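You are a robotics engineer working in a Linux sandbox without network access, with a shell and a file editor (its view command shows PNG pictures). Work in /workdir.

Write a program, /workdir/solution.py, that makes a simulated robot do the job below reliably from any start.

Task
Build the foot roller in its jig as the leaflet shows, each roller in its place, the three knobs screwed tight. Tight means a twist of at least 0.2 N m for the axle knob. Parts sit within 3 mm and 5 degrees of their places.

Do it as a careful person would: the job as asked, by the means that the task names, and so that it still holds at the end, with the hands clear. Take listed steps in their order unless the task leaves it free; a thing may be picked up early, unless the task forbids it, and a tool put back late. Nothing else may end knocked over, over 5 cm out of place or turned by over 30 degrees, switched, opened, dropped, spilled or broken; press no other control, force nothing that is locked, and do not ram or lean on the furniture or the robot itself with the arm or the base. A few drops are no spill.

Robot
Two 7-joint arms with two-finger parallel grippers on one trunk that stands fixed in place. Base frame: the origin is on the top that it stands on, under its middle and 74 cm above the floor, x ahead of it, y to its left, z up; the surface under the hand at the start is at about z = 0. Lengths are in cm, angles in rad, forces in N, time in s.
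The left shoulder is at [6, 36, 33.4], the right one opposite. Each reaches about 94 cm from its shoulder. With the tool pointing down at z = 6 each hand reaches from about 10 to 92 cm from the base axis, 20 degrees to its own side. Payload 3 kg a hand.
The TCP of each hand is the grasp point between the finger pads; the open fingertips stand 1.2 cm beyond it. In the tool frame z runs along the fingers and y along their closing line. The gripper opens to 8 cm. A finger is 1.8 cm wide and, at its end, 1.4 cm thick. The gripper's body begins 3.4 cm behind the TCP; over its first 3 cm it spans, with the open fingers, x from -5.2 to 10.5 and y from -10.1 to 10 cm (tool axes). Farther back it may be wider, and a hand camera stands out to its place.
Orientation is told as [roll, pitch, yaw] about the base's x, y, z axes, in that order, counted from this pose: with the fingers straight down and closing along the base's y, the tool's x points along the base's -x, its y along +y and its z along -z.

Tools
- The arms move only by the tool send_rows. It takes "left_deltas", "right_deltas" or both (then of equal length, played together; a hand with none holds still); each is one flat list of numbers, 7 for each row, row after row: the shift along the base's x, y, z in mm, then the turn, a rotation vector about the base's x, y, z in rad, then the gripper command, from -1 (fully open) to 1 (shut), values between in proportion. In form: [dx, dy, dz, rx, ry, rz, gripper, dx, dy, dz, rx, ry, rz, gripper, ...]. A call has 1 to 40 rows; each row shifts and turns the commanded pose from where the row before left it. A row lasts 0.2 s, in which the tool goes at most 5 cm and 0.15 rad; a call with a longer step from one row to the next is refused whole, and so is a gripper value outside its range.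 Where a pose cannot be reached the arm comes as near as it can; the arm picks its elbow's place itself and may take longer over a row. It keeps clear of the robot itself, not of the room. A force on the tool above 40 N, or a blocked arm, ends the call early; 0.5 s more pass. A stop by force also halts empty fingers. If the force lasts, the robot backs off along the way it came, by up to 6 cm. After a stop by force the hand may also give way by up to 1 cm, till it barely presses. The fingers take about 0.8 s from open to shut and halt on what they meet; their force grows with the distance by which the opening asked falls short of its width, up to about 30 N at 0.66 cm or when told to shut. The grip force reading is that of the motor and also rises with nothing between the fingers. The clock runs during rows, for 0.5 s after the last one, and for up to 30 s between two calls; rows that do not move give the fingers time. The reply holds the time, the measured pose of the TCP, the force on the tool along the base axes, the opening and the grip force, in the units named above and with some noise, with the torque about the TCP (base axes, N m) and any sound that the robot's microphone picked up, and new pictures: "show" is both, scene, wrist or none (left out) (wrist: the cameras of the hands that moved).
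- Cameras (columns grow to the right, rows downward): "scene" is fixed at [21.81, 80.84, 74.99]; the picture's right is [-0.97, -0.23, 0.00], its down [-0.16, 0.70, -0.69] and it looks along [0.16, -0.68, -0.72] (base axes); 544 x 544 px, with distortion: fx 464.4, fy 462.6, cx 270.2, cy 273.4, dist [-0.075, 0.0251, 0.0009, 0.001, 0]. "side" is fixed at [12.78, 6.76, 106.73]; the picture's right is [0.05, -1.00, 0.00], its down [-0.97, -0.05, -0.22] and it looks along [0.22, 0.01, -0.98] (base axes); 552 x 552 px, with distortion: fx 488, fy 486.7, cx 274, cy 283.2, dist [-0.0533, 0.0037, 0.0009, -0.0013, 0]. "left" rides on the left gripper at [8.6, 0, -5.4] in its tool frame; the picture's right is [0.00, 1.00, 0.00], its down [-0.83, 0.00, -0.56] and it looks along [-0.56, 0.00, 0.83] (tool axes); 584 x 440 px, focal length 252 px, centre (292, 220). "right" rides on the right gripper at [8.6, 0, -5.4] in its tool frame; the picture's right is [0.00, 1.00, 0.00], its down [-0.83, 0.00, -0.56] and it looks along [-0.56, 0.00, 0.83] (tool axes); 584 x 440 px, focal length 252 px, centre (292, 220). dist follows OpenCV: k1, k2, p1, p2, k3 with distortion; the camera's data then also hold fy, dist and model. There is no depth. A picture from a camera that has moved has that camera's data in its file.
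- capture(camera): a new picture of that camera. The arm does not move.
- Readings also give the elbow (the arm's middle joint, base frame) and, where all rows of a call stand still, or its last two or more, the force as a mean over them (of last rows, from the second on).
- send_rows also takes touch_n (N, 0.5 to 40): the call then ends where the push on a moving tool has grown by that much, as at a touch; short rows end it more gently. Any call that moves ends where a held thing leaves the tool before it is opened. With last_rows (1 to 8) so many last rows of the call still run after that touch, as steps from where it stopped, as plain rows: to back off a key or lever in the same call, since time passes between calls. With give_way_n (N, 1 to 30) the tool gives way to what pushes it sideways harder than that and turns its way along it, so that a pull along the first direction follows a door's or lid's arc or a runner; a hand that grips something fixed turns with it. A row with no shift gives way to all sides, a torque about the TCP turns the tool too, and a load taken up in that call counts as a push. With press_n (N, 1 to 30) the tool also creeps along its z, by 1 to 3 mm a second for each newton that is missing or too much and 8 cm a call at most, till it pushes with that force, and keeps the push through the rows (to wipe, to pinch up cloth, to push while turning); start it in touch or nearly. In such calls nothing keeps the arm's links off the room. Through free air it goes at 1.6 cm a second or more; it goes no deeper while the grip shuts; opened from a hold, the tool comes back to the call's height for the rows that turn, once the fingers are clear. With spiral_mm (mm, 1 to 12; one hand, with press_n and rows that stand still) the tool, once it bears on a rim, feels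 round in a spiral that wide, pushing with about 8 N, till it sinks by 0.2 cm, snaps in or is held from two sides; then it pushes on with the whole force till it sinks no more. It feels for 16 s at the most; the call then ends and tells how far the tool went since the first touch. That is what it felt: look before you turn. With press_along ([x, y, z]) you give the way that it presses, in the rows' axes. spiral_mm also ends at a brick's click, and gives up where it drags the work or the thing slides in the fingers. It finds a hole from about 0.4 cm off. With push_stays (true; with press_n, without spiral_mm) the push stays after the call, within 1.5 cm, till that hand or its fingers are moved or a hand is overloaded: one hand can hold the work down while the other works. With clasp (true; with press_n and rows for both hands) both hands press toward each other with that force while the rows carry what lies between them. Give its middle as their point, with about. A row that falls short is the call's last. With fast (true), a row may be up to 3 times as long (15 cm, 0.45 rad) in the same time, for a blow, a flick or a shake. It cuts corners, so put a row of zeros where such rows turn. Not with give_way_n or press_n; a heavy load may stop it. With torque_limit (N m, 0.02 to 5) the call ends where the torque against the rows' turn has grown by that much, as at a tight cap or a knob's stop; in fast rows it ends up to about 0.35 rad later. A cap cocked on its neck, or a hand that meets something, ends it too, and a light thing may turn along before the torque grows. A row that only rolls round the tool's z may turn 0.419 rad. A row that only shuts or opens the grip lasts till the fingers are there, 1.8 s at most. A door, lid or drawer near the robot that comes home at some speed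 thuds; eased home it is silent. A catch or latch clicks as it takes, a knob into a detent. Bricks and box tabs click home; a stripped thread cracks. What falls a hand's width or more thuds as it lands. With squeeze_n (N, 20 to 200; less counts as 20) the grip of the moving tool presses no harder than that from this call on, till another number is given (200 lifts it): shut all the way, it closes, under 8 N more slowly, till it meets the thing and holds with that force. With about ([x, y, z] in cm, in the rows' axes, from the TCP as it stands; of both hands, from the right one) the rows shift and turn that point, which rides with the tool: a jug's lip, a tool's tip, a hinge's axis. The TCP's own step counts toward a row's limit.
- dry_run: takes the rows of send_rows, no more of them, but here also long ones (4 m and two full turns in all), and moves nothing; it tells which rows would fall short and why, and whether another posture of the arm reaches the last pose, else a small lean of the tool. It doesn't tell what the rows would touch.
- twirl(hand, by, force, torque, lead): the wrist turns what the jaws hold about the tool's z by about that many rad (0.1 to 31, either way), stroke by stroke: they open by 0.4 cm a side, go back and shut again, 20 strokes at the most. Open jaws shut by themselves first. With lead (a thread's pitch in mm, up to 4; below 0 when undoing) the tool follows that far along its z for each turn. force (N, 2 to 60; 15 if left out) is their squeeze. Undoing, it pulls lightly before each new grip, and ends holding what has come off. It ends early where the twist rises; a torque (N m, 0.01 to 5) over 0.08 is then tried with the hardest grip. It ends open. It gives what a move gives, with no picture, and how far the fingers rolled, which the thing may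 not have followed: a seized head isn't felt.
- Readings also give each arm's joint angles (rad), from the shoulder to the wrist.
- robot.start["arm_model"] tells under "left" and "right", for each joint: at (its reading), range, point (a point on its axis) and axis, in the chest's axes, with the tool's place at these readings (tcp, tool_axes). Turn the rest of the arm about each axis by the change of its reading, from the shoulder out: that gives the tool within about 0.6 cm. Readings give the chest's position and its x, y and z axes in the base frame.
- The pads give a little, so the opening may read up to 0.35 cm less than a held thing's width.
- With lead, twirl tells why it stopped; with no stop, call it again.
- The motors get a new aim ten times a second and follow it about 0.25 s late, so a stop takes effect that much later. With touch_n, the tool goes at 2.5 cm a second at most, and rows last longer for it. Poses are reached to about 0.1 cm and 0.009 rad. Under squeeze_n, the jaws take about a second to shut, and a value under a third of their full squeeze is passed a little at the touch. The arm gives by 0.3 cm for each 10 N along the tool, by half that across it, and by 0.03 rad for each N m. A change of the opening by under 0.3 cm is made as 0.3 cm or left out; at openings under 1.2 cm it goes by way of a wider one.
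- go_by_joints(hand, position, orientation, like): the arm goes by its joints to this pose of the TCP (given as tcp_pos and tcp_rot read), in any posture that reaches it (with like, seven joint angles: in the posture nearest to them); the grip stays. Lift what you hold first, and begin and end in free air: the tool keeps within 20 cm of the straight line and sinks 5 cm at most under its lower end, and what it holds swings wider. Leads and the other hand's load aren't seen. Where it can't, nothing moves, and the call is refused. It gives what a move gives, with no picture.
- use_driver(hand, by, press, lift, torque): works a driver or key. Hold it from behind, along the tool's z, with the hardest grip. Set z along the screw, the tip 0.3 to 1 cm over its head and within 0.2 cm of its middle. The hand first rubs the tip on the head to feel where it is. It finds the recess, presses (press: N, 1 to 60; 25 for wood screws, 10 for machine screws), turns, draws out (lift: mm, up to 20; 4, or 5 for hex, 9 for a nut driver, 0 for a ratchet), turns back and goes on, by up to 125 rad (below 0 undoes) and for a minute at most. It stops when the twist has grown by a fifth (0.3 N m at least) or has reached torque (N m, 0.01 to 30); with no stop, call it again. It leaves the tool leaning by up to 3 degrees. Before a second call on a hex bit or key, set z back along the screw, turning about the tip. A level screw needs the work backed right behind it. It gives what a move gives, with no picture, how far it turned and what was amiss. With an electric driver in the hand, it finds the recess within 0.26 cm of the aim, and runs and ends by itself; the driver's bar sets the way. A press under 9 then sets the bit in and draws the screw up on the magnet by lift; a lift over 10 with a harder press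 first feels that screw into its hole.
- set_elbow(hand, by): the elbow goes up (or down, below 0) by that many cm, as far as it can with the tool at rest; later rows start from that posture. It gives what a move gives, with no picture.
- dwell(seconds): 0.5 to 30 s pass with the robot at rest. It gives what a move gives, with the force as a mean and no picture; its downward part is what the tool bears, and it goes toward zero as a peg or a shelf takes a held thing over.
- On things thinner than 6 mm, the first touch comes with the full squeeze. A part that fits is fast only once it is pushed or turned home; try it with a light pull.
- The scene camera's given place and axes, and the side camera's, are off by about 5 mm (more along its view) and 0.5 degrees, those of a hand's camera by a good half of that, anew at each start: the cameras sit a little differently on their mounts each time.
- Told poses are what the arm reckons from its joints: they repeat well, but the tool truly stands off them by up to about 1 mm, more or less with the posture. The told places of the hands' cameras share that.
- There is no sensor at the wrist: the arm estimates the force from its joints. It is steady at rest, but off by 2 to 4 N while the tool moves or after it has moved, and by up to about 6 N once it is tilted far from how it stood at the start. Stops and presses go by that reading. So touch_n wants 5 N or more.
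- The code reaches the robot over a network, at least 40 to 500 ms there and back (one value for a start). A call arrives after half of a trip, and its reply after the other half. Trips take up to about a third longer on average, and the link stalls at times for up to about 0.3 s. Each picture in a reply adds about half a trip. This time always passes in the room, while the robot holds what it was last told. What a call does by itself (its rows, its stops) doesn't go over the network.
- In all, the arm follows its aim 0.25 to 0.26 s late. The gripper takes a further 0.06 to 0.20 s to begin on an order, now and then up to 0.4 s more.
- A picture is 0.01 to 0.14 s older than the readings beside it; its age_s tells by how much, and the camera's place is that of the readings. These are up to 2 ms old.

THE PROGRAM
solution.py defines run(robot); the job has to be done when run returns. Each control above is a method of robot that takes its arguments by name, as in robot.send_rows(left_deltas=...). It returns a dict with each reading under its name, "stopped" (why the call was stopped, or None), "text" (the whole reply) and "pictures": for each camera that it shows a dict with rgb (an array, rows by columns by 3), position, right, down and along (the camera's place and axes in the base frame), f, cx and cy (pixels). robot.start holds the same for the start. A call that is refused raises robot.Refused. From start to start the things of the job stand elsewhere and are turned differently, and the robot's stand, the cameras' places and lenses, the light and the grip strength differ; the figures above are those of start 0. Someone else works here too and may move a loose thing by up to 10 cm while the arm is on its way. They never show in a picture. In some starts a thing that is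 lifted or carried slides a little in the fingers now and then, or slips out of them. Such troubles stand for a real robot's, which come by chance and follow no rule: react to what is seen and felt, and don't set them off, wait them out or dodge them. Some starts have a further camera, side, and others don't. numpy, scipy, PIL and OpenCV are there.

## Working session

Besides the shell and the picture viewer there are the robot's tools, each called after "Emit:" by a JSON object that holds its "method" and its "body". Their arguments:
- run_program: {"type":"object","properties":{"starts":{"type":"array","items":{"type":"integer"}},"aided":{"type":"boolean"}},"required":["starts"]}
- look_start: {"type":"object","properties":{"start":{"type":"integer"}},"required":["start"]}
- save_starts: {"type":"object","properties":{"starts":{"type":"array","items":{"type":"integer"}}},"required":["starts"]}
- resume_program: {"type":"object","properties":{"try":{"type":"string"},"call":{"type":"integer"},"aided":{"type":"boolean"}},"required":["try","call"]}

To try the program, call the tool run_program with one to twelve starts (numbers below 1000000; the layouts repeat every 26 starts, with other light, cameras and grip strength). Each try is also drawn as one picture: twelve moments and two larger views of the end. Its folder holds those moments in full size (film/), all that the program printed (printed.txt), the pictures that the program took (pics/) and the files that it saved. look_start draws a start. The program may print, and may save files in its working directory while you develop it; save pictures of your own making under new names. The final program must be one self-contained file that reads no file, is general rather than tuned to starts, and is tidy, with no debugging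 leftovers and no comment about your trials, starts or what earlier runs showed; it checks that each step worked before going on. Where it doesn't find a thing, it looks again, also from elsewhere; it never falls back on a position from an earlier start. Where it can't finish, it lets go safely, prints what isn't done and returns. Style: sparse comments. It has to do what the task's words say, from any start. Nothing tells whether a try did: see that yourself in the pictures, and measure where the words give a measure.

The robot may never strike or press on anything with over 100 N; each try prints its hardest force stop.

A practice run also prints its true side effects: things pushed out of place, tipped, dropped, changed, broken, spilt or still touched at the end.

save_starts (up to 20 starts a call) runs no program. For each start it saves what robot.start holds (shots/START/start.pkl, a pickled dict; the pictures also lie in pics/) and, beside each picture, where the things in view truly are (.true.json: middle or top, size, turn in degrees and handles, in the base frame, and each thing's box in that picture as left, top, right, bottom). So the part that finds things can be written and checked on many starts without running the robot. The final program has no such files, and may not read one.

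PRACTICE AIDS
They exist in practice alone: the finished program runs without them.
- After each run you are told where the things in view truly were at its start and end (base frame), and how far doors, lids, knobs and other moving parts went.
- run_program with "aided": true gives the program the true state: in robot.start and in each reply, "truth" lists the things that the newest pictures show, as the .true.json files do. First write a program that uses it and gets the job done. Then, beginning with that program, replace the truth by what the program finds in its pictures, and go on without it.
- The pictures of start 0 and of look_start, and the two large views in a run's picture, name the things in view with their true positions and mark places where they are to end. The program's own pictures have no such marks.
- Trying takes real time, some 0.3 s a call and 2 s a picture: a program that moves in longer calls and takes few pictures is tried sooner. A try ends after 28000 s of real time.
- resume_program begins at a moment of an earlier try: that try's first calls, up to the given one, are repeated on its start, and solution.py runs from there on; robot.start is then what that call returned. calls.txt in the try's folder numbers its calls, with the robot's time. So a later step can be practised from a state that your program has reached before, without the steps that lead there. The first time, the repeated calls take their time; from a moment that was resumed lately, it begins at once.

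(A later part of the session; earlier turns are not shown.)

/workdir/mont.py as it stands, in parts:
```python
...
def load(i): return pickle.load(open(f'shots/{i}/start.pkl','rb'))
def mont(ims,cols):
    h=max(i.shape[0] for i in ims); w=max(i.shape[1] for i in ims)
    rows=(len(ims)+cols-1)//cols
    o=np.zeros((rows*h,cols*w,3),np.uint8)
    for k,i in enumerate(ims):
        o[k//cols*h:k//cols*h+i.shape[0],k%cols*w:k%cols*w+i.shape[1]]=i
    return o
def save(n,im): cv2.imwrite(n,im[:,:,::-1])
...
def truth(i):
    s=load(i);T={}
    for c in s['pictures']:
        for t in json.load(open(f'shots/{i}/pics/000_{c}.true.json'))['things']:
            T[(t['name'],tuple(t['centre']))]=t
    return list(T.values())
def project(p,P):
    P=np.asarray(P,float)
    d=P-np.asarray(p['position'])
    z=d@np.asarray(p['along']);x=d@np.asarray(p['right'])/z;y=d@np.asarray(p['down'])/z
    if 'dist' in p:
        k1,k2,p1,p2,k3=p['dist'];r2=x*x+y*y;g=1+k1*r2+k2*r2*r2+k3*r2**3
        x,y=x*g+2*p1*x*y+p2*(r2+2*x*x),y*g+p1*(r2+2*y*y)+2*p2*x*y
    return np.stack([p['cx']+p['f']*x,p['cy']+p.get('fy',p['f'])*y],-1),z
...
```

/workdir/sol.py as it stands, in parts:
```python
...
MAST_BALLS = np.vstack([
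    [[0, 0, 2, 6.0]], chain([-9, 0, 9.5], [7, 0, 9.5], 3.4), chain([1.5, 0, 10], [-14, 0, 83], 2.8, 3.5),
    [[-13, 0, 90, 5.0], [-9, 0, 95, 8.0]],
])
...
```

```bash
cd /workdir && python -c "
from mont import *
s=load(0)
save('v/a.png',mont([s['pictures'][c]['rgb'] for c in ('scene','side','left','right')],2))
print({k:(v if k not in('pictures','arm_model','text') else '..') for k,v in s.items()})
print(s['text'][:3000])
print({k:v for k,v in s['pictures']['left'].items() if k!='rgb'})
print({k:v for k,v in s['pictures']['scene'].items() if k!='rgb'})
print(s['arm_model'])
"

```

```text
{'stopped': None, 'text': '..', 't': 0.0, 'left_tcp_pos': [53.89, 36.56, 31.08], 'left_tcp_rot': [0.0, 0.0, 0.0], 'left_ft_force': [0.0, 0.0, 0.0], 'left_moment': [0.0, 0.0, 0.0], 'left_finger_gap': 8.0, 'left_finger_force': 0.0, 'left_joint angles': [-0.01, -0.18, 0.0, 2.332, 0.0, 0.99, -0.012], 'left_elbow': [8.52, 36.0, 66.0], 'right_tcp_pos': [55.31, -15.67, 24.64], 'right_tcp_rot': [0.0, 0.0, 0.0], 'right_ft_force': [0.0, 0.0, 0.0], 'right_moment': [0.0, 0.0, 0.0], 'right_finger_gap': 8.0, 'right_finger_force': 0.0, 'right_joint angles': [0.298, 0.063, 0.093, 2.227, -0.007, 0.85, 0.396], 'right_elbow': [15.49, -32.31, 64.4], 'chest position': [0.02, -0.0, 33.39], 'chest axes': [[1.0, 0.0, 0.0], [0.0, 1.0, 0.0], [0.0, 0.0, 1.0]], 'pictures': '..', 'arm_model': '..'}
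t: 0.0
left_tcp_pos: [53.89, 36.56, 31.08]
left_tcp_rot: [0.0, 0.0, 0.0]
left_ft_force: [0.0, 0.0, 0.0]
left_moment: [0.0, 0.0, 0.0]
left_finger_gap: 8.0
left_finger_force: 0.0
left_joint angles: [-0.01, -0.18, 0.0, 2.332, 0.0, 0.99, -0.012]
left_elbow: [8.52, 36.0, 66.0]
right_tcp_pos: [55.31, -15.67, 24.64]
right_tcp_rot: [0.0, 0.0, 0.0]
right_ft_force: [0.0, 0.0, 0.0]
right_moment: [0.0, 0.0, 0.0]
right_finger_gap: 8.0
right_finger_force: 0.0
right_joint angles: [0.298, 0.063, 0.093, 2.227, -0.007, 0.85, 0.396]
right_elbow: [15.49, -32.31, 64.4]
chest position: [0.02, -0.0, 33.39]
chest axes: [[1.0, 0.0, 0.0], [0.0, 1.0, 0.0], [0.0, 0.0, 1.0]]
{'position': array([45.29, 36.54, 36.53]), 'right': array([-2.e-04,  1.e+00,  4.e-04]), 'down': array([ 8.279e-01, -1.000e-04,  5.609e-01]), 'along': array([ 5.609e-01,  4.000e-04, -8.279e-01]), 'f': 251.7, 'cx': 292.0, 'cy': 220.0, 'age_s': 0.042}
{'position': array([21.81, 80.84, 74.99]), 'right': array([-0.9736, -0.2281,  0.    ]), 'down': array([-0.164,  0.7  , -0.695]), 'along': array([ 0.1585, -0.6767, -0.719 ]), 'f': 464.4, 'cx': 270.2, 'cy': 273.4, 'fy': 462.6, 'dist': array([-0.075 ,  0.0251,  0.0009,  0.001 ,  0.    ]), 'model': 'radial', 'age_s': 0.093}
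{'left': {'at': [-0.01134, -0.17925, -0.00035, 2.33124, -0.00017, 0.9903, -0.01134], 'range': [[-2.86234, 2.86234], [-1.72788, 1.72788], [-2.86234, 2.86234], [0.10472, 3.03687], [-2.86234, 2.86234], [-0.57596, 3.12414], [-3.64774, 2.07694]], 'point': [[6.0, 36.0, 0.0], [6.0, 36.0, 0.0], [0.36, 35.94, 31.1], [8.48, 36.03, 32.57], [45.11, 36.46, 18.38], [45.11, 36.46, 18.38], [53.9, 36.56, 7.68]], 'axis': [[0.0, 0.0, -1.0], [-0.0113, 0.9999, 0.0], [0.1783, 0.002, -0.984], [-0.0116, 0.9999, -0.0001], [-0.8358, -0.0097, 0.549], [-0.0116, 0.9999, 0.0], [0.0005, 0.0, 1.0]], 'slides': [False, False, False, False, False, False, False], 'tcp': [53.89, 36.56, -2.32], 'tool_axes': [[-1.0, -0.0002, 0.0005], [-0.0002, 1.0, 0.0], [-0.0005, 0.0, -1.0]]}, 'right': {'at': [0.29932, 0.06248, 0.09198, 2.22791, -0.00785, 0.85067, 0.39619], 'range': [[-2.86234, 2.86234], [-1.72788, 1.72788], [-2.86234, 2.86234], [0.10472, 3.03687], [-2.86234, 2.86234], [-0.57596, 3.12414], [-3.64774, 2.07694]], 'point': [[6.0, -36.0, 0.0], [6.0, -36.0, 0.0], [7.89, -35.42, 31.54], [15.5, -32.28, 31.03], [47.19, -19.09, 11.93], [47.19, -19.09, 11.93], [55.31, -15.7, 1.24]], 'axis': [[0.0, 0.0, 1.0], [-0.2949, 0.9555, 0.0], [0.0597, 0.0184, 0.998], [-0.3811, 0.9245, 0.0057], [0.694, 0.2902, -0.6589], [-0.3859, 0.9225, -0.0001], [0.0008, 0.0002, -1.0]], 'slides': [False, False, False, False, False, False, False], 'tcp': [55.32, -15.69, -8.76], 'tool_axes': [[-1.0, 0.0, -0.0008], [0.0, 1.0, 0.0002], [0.0008, 0.0002, -1.0]]}}
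```

View /workdir/v/a.png

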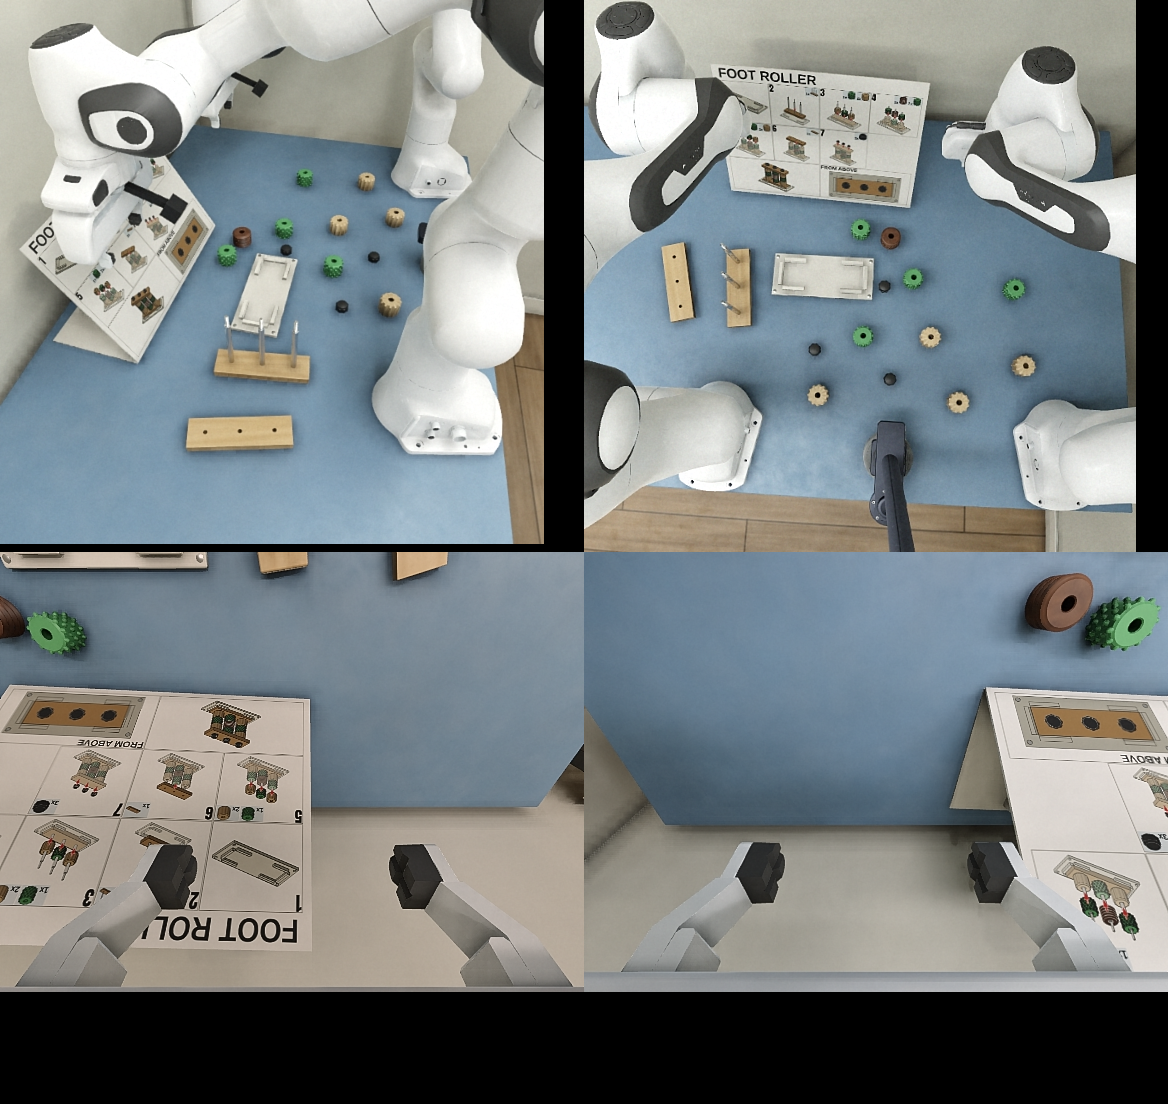

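```bash
cd /workdir && cat > lay.py <<'E'
from mont import *
JC={0:(37.47,16.01),1:(37.3,-5),2:(38,4.5),3:(38.5,-14),4:(38.7,15.6),5:(37.8,5.6),6:(38,0.8),7:(38,18.5),8:(37.5,-12.5),9:(39,-25),10:(37.8,17),11:(37.5,12),12:(38,16),13:(37,0.3),14:(37.8,5),15:(38,4.7),16:(37.3,4),17:(37.5,17),18:(38.4,12),19:(38,-23.7),20:(37.8,16.5),21:(32.5,-4.4),22:(36.8,-5.3),23:(37.3,-22.5),24:(37.8,11.3),25:(37.8,9)}
def jig(i): return (*JC[i%26], -np.pi/4 if i%26==8 else np.pi/2)
if __name__=='__main__':
  ims=[]
  k=2.2
  for i in range(26):
    im=np.full((int(105*k),int(150*k),3),230,'u1');im[:,-1]=0;im[-1]=0
    P=lambda x,y:(int((75-y)*k),int((90-x)*k))
    def R(x,y,a,L,W,c):
        pts=[P(x+np.cos(a)*u*L/2-np.sin(a)*v*W/2,y+np.sin(a)*u*L/2+np.cos(a)*v*W/2) for u,v in((1,1),(-1,1),(-1,-1),(1,-1))]
        cv2.fillPoly(im,[np.array(pts)],c)
    T=truth(i);s=load(i)
    for t in T:
        x,y,_=t['centre'];n=t['name']
        if 'roller' in n and 'leaf' not in n: cv2.circle(im,P(x,y),int(2.2*k),{'f':(220,170,60),'s':(0,160,0),'r':(130,50,0)}[n[0]],-1)
        elif 'knob' in n: cv2.circle(im,P(x,y),3,(0,0,0),-1)
        else: R(x,y,np.radians(t['yaw']),*t['size'][:2],{'a':(255,0,0),'s':(255,140,0),'f':(160,160,200)}[n[0]])
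    R(*jig(i),22.4,9.6,(255,255,255))
    for h in('left','right'):
        p=np.array(s['arm_model'][h]['point'][0])+s['chest position'];cv2.circle(im,P(*p[:2]),int(8*k),(90,90,90),1)
        q=s[h+'_tcp_pos'];cv2.drawMarker(im,P(*q[:2]),(255,0,255),0,8)
    cv2.circle(im,P(0,0),int(5*k),(0,0,90),1)
    cv2.putText(im,f'{i} n={len(T)}',(3,14),0,.5,(0,0,0),1);ims.append(im)
  save('v/a.png',mont(ims,5))
E
python lay.py; python -c "
from mont import *
for i in range(26):
    s=load(i);print(i,s['chest position'],s['arm_model']['left']['point'][0],s['arm_model']['right']['point'][0],s['left_tcp_pos'],s['right_tcp_pos'],s['left_tcp_rot'],s['right_tcp_rot'],list(s['pictures']))
"
```

```text
0 [0.02, -0.0, 33.39] [6.0, 36.0, 0.0] [6.0, -36.0, 0.0] [53.89, 36.56, 31.08] [55.31, -15.67, 24.64] [0.0, 0.0, 0.0] [0.0, 0.0, 0.0] ['scene', 'right', 'left', 'side']
1 [0.0, 0.02, 33.4] [6.0, 36.0, 0.0] [6.0, -36.0, 0.0] [55.56, 6.76, 28.24] [56.65, -34.01, 25.2] [-0.003, 0.0, 0.0] [0.0, 0.0, 0.0] ['scene', 'right', 'left', 'side']
2 [-0.0, -0.01, 33.37] [6.0, 36.0, 0.0] [6.0, -36.0, 0.0] [51.21, 18.23, 33.5] [57.99, -30.47, 32.61] [0.0, 0.0, 0.0] [0.002, 0.0, 0.002] ['scene', 'right', 'left', 'side']
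3 [0.02, -0.02, 33.4] [6.0, 36.0, 0.0] [6.0, -36.0, 0.0] [64.51, -1.8, 24.22] [33.3, -45.17, 32.21] [0.0, 0.0, 0.0] [0.0, 0.0, -0.001] ['scene', 'right', 'left', 'side']
4 [0.0, -0.01, 33.39] [6.0, 36.0, 0.0] [6.0, -36.0, 0.0] [44.31, 45.45, 34.74] [48.52, -0.74, 31.48] [0.002, 0.002, 0.0] [0.0, 0.0, 0.0] ['scene', 'right', 'left', 'side']
5 [-0.01, -0.02, 33.39] [6.0, 36.0, 0.0] [6.0, -36.0, 0.0] [65.32, 23.05, 29.52] [54.52, -19.83, 30.65] [0.0, 0.002, 0.0] [0.0, 0.0, 0.0] ['scene', 'right', 'left', 'side']
6 [0.01, 0.0, 33.4] [6.0, 36.0, 0.0] [6.0, -36.0, 0.0] [55.56, 6.7, 33.95] [52.83, -41.58, 28.32] [0.0, 0.001, 0.0] [0.0, 0.0, 0.0] ['scene', 'right', 'left', 'side']
7 [-0.02, 0.0, 33.41] [6.0, 36.0, 0.0] [6.0, -36.0, 0.0] [51.2, 37.32, 23.85] [58.06, -11.62, 30.4] [0.0, -0.001, 0.0] [0.0, 0.0, 0.002] ['scene', 'right', 'left', 'side']
8 [-0.01, 0.0, 33.39] [6.0, 36.0, 0.0] [6.0, -36.0, 0.0] [58.69, -1.1, 28.28] [42.57, -49.63, 29.99] [0.0, -0.002, 0.0] [0.0, 0.0, 0.0] ['scene', 'right', 'left', 'side']
9 [-0.0, 0.0, 33.41] [6.0, 36.0, 0.0] [6.0, -36.0, 0.0] [56.17, -10.28, 26.37] [6.85, -77.88, 34.78] [0.0, 0.0, 0.0] [0.002, 0.003, 0.002] ['scene', 'right', 'left', 'side']
10 [0.0, -0.0, 33.41] [6.0, 36.0, 0.0] [6.0, -36.0, 0.0] [48.05, 50.68, 32.19] [59.17, 2.53, 33.0] [0.0, 0.0, 0.0] [0.0, 0.0, 0.0] ['scene', 'right', 'left', 'side']
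11 [-0.0, -0.01, 33.4] [6.0, 36.0, 0.0] [6.0, -36.0, 0.0] [40.18, 51.28, 29.28] [59.6, 5.74, 25.17] [-0.002, 0.0, 0.002] [0.0, 0.0, 0.0] ['scene', 'right', 'left', 'side']
12 [0.02, 0.0, 33.4] [6.0, 36.0, 0.0] [6.0, -36.0, 0.0] [43.17, 47.83, 26.57] [58.33, 3.05, 30.02] [0.0, 0.0, 0.0] [0.0, 0.0, 0.0] ['scene', 'right', 'left', 'side']
13 [0.01, -0.0, 33.38] [6.0, 36.0, 0.0] [6.0, -36.0, 0.0] [64.83, 14.89, 30.51] [53.95, -36.11, 26.57] [0.0, -0.001, -0.002] [0.002, -0.002, -0.005] ['scene', 'right', 'left', 'side']
14 [-0.0, 0.01, 33.39] [6.0, 36.0, 0.0] [6.0, -36.0, 0.0] [61.67, 12.85, 34.09] [55.61, -39.67, 31.83] [0.0, 0.0, 0.0] [0.002, 0.002, -0.003] ['scene', 'right', 'left', 'side']
15 [0.01, -0.01, 33.39] [6.0, 36.0, 0.0] [6.0, -36.0, 0.0] [67.72, 14.12, 29.5] [48.38, -35.51, 34.77] [0.0, 0.0, 0.0] [-0.002, 0.0, 0.0] ['scene', 'right', 'left', 'side']
16 [-0.0, 0.02, 33.4] [6.0, 36.0, 0.0] [6.0, -36.0, 0.0] [53.07, 26.19, 25.21] [59.7, -18.68, 29.73] [0.0, 0.0, 0.0] [0.0, -0.002, 0.0] ['scene', 'right', 'left', 'side']
17 [0.02, 0.02, 33.39] [6.0, 36.0, 0.0] [6.0, -36.0, 0.0] [39.17, 55.15, 24.5] [58.09, 6.13, 34.56] [0.0, 0.0, 0.0] [0.0, 0.0, 0.0] ['scene', 'right', 'left', 'side']
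18 [0.0, 0.01, 33.41] [6.0, 36.0, 0.0] [6.0, -36.0, 0.0] [57.07, 6.89, 30.16] [52.79, -43.0, 29.13] [0.0, 0.0, 0.0] [0.0, 0.0, 0.0] ['scene', 'right', 'left', 'side']
19 [-0.01, 0.01, 33.41] [6.0, 36.0, 0.0] [6.0, -36.0, 0.0] [48.25, -4.61, 24.89] [6.82, -77.99, 26.86] [0.002, 0.002, -0.002] [0.0, 0.0, 0.0] ['scene', 'right', 'left', 'side']
20 [-0.0, -0.01, 33.4] [6.0, 36.0, 0.0] [6.0, -36.0, 0.0] [49.17, 30.58, 31.52] [58.34, -11.34, 28.4] [0.0, -0.001, 0.002] [0.0, -0.001, 0.0] ['scene', 'right', 'left', 'side']
21 [0.01, 0.0, 33.42] [6.0, 36.0, 0.0] [6.0, -36.0, 0.0] [57.91, 10.32, 32.48] [49.01, -38.93, 29.73] [0.0, 0.0, 0.0] [0.002, 0.0, 0.0] ['scene', 'right', 'left', 'side']
22 [0.01, -0.03, 33.39] [6.0, 36.0, 0.0] [6.0, -36.0, 0.0] [61.01, 7.34, 31.32] [54.04, -42.67, 25.06] [0.0, 0.0, 0.0] [0.0, -0.002, -0.002] ['scene', 'right', 'left', 'side']
23 [-0.01, -0.0, 33.39] [6.0, 36.0, 0.0] [6.0, -36.0, 0.0] [57.51, -9.09, 34.04] [6.86, -77.96, 27.81] [0.0, 0.0, 0.0] [0.0, 0.0, 0.0] ['scene', 'right', 'left', 'side']
24 [0.0, 0.01, 33.4] [6.0, 36.0, 0.0] [6.0, -36.0, 0.0] [50.98, 41.92, 34.63] [62.28, -6.09, 29.57] [0.0, 0.0, 0.0] [0.0, 0.0, 0.0] ['scene', 'right', 'left', 'side']
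25 [-0.01, -0.0, 33.41] [6.0, 36.0, 0.0] [6.0, -36.0, 0.0] [61.38, 32.21, 26.86] [64.64, -20.73, 31.0] [0.0, 0.0, 0.0] [0.0, 0.0, 0.0] ['scene', 'right', 'left', 'side']
```

View /workdir/v/a.png

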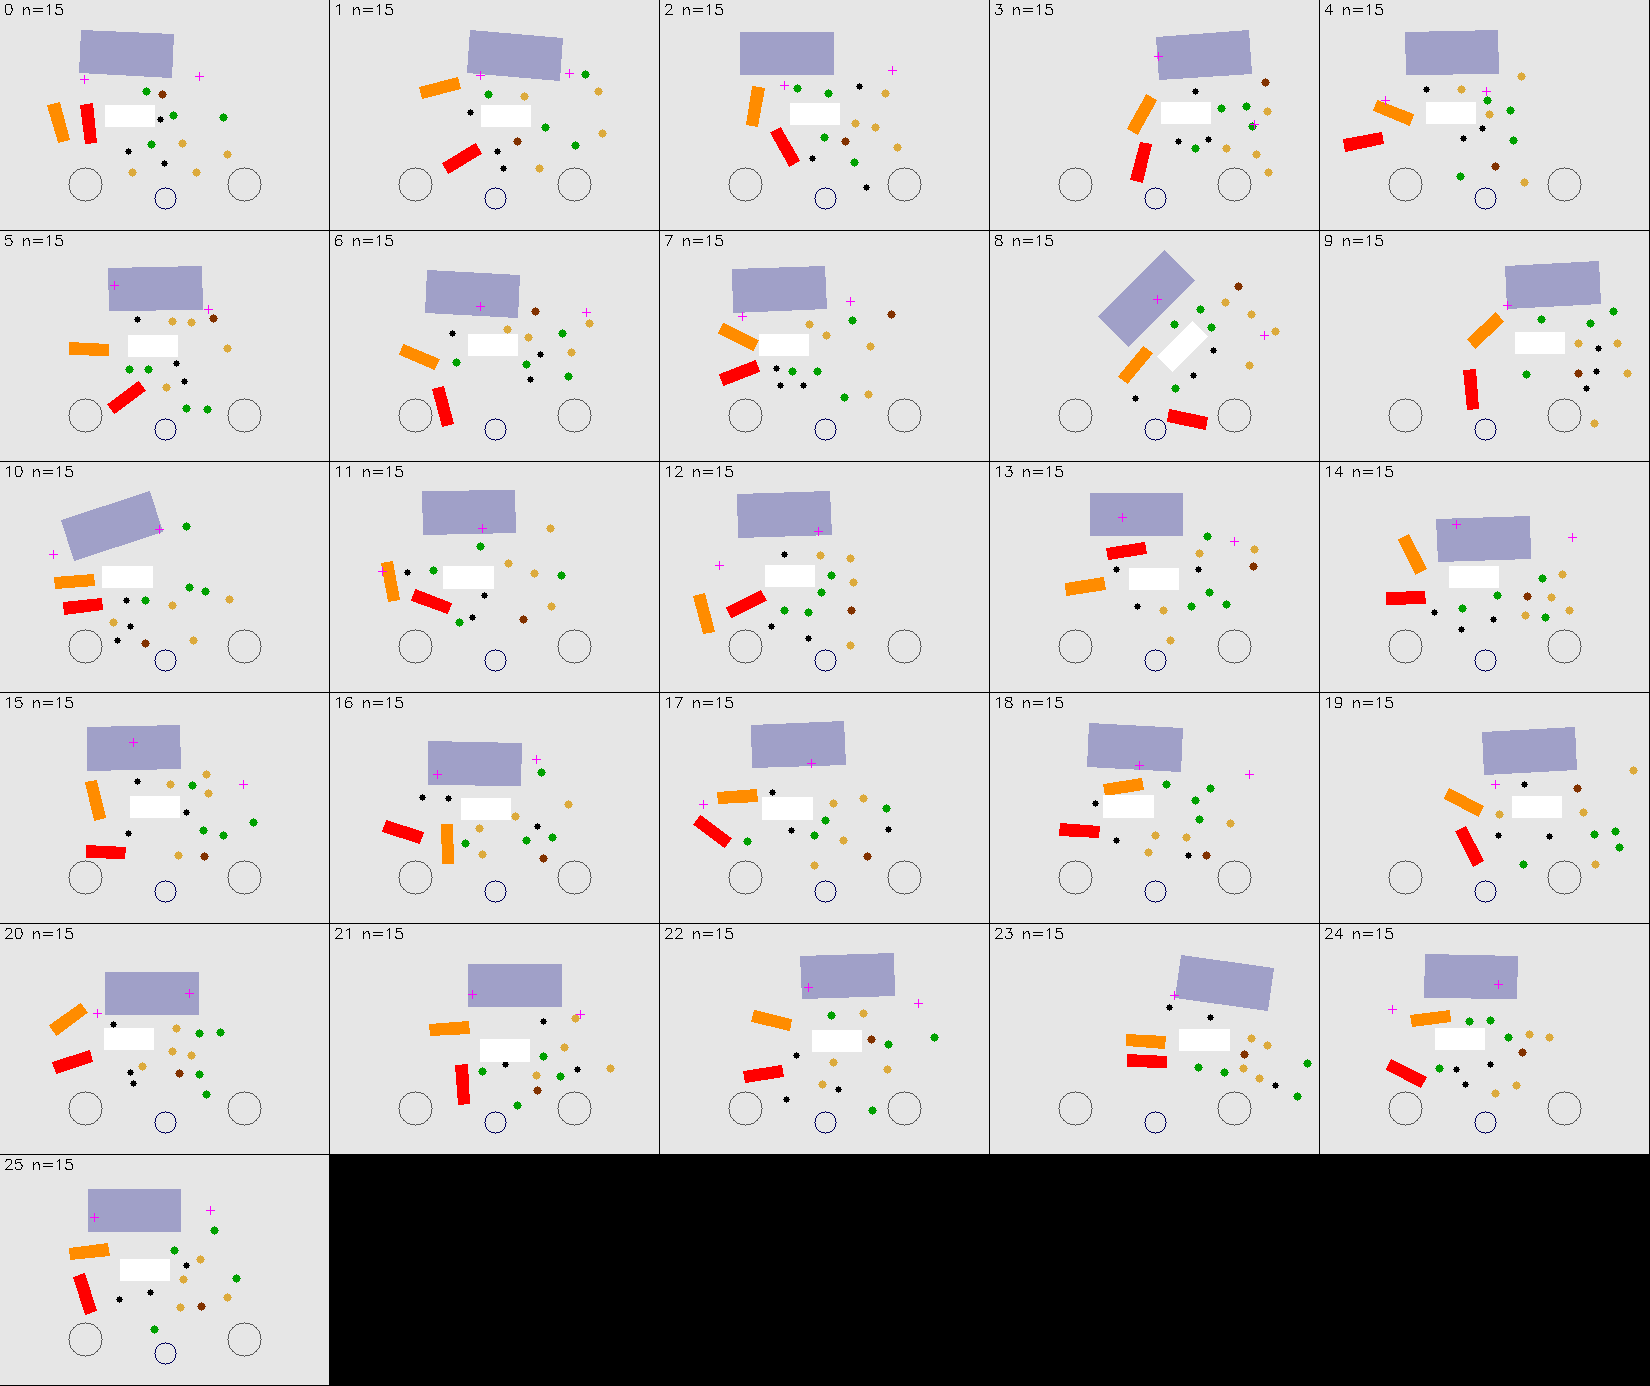

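```bash
cd /workdir && python - <<'E'
from mont import *
from sol import *
# triangulate mast features from several side/scene views: overlay candidates
ims=[]
for i,c in ((0,'side'),(4,'side'),(13,'side'),(3,'scene'),(12,'scene'),(7,'scene'),(9,'scene'),(14,'scene')):
    s=load(i);p=s['pictures'][c];im=p['rgb'].copy()
    uv,z=project(p,MAST_BALLS[:,:3])
    m=np.zeros(im.shape[:2],'u1')
    for u,zz,r in zip(uv,z,MAST_BALLS[:,3]):
        if zz>5 and abs(u).max()<900: cv2.circle(m,tuple((u).astype(int).tolist()),int(r*p['f']/zz),1,-1)
    cv2.drawContours(im,cv2.findContours(m,cv2.RETR_LIST,cv2.CHAIN_APPROX_NONE)[0],-1,(255,255,0),1)
    ims.append(cv2.resize(im,None,fx=.8,fy=.8,interpolation=cv2.INTER_AREA));print(i,c,p['position'])
save('v/a.png',mont(ims,4))
print(np.array([load(i)['pictures']['side']['position'] for i in range(26) if 'side' in load(i)['pictures']]).round(0).tolist())
print([i for i in range(40) if 'side' not in load(i)['pictures']])
print(np.array([load(i)['pictures']['scene']['position'] for i in range(40)]).round(0).tolist())
E
```

```text
0 side [ 12.78   6.76 106.73]
4 side [ 46.74 118.08  42.64]
13 side [13.67 87.74 32.77]
3 scene [-8.96 21.54 88.66]
12 scene [ -2.39 -27.33  89.26]
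7 scene [-19.91 -37.35  92.73]
9 scene [-9.48 38.46 70.63]
14 scene [-9.63  0.52 88.93]
[[13.0, 7.0, 107.0], [40.0, 153.0, 71.0], [48.0, 159.0, 65.0], [65.0, 57.0, 44.0], [47.0, 118.0, 43.0], [8.0, -5.0, 110.0], [-7.0, 128.0, 49.0], [58.0, 97.0, 37.0], [-68.0, 38.0, 65.0], [55.0, 89.0, 50.0], [-9.0, -0.0, 107.0], [-21.0, 12.0, 142.0], [-34.0, -44.0, 35.0], [14.0, 88.0, 33.0], [51.0, 93.0, 40.0], [15.0, 86.0, 37.0], [2.0, -8.0, 108.0], [-172.0, 187.0, 117.0], [-8.0, -13.0, 110.0], [-9.0, -22.0, 150.0], [-17.0, -13.0, 133.0], [37.0, 79.0, 33.0], [4.0, -13.0, 112.0], [-52.0, -89.0, 32.0], [44.0, 159.0, 79.0], [6.0, -14.0, 107.0]]
[]
[[22.0, 81.0, 75.0], [16.0, 73.0, 67.0], [6.0, 71.0, 73.0], [-9.0, 22.0, 89.0], [-26.0, -30.0, 93.0], [44.0, 68.0, 86.0], [29.0, 71.0, 88.0], [-20.0, -37.0, 93.0], [-28.0, -5.0, 84.0], [-9.0, 38.0, 71.0], [64.0, -47.0, 82.0], [-15.0, -32.0, 97.0], [-2.0, -27.0, 89.0], [63.0, 75.0, 65.0], [-10.0, 1.0, 89.0], [60.0, 64.0, 74.0], [20.0, 89.0, 65.0], [44.0, -43.0, 91.0], [39.0, 113.0, 86.0], [52.0, -87.0, 96.0], [16.0, 80.0, 77.0], [-20.0, 40.0, 85.0], [40.0, 90.0, 103.0], [66.0, -84.0, 85.0], [15.0, 71.0, 79.0], [30.0, 105.0, 97.0], [26.0, 90.0, 62.0], [38.0, 73.0, 65.0], [53.0, 72.0, 66.0], [-29.0, 28.0, 76.0], [-23.0, -43.0, 84.0], [28.0, 79.0, 76.0], [7.0, 73.0, 85.0], [27.0, 90.0, 72.0], [-32.0, -6.0, 79.0], [-11.0, 22.0, 87.0], [59.0, -42.0, 87.0], [59.0, 64.0, 95.0], [-10.0, -18.0, 91.0], [48.0, 65.0, 82.0]]
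```

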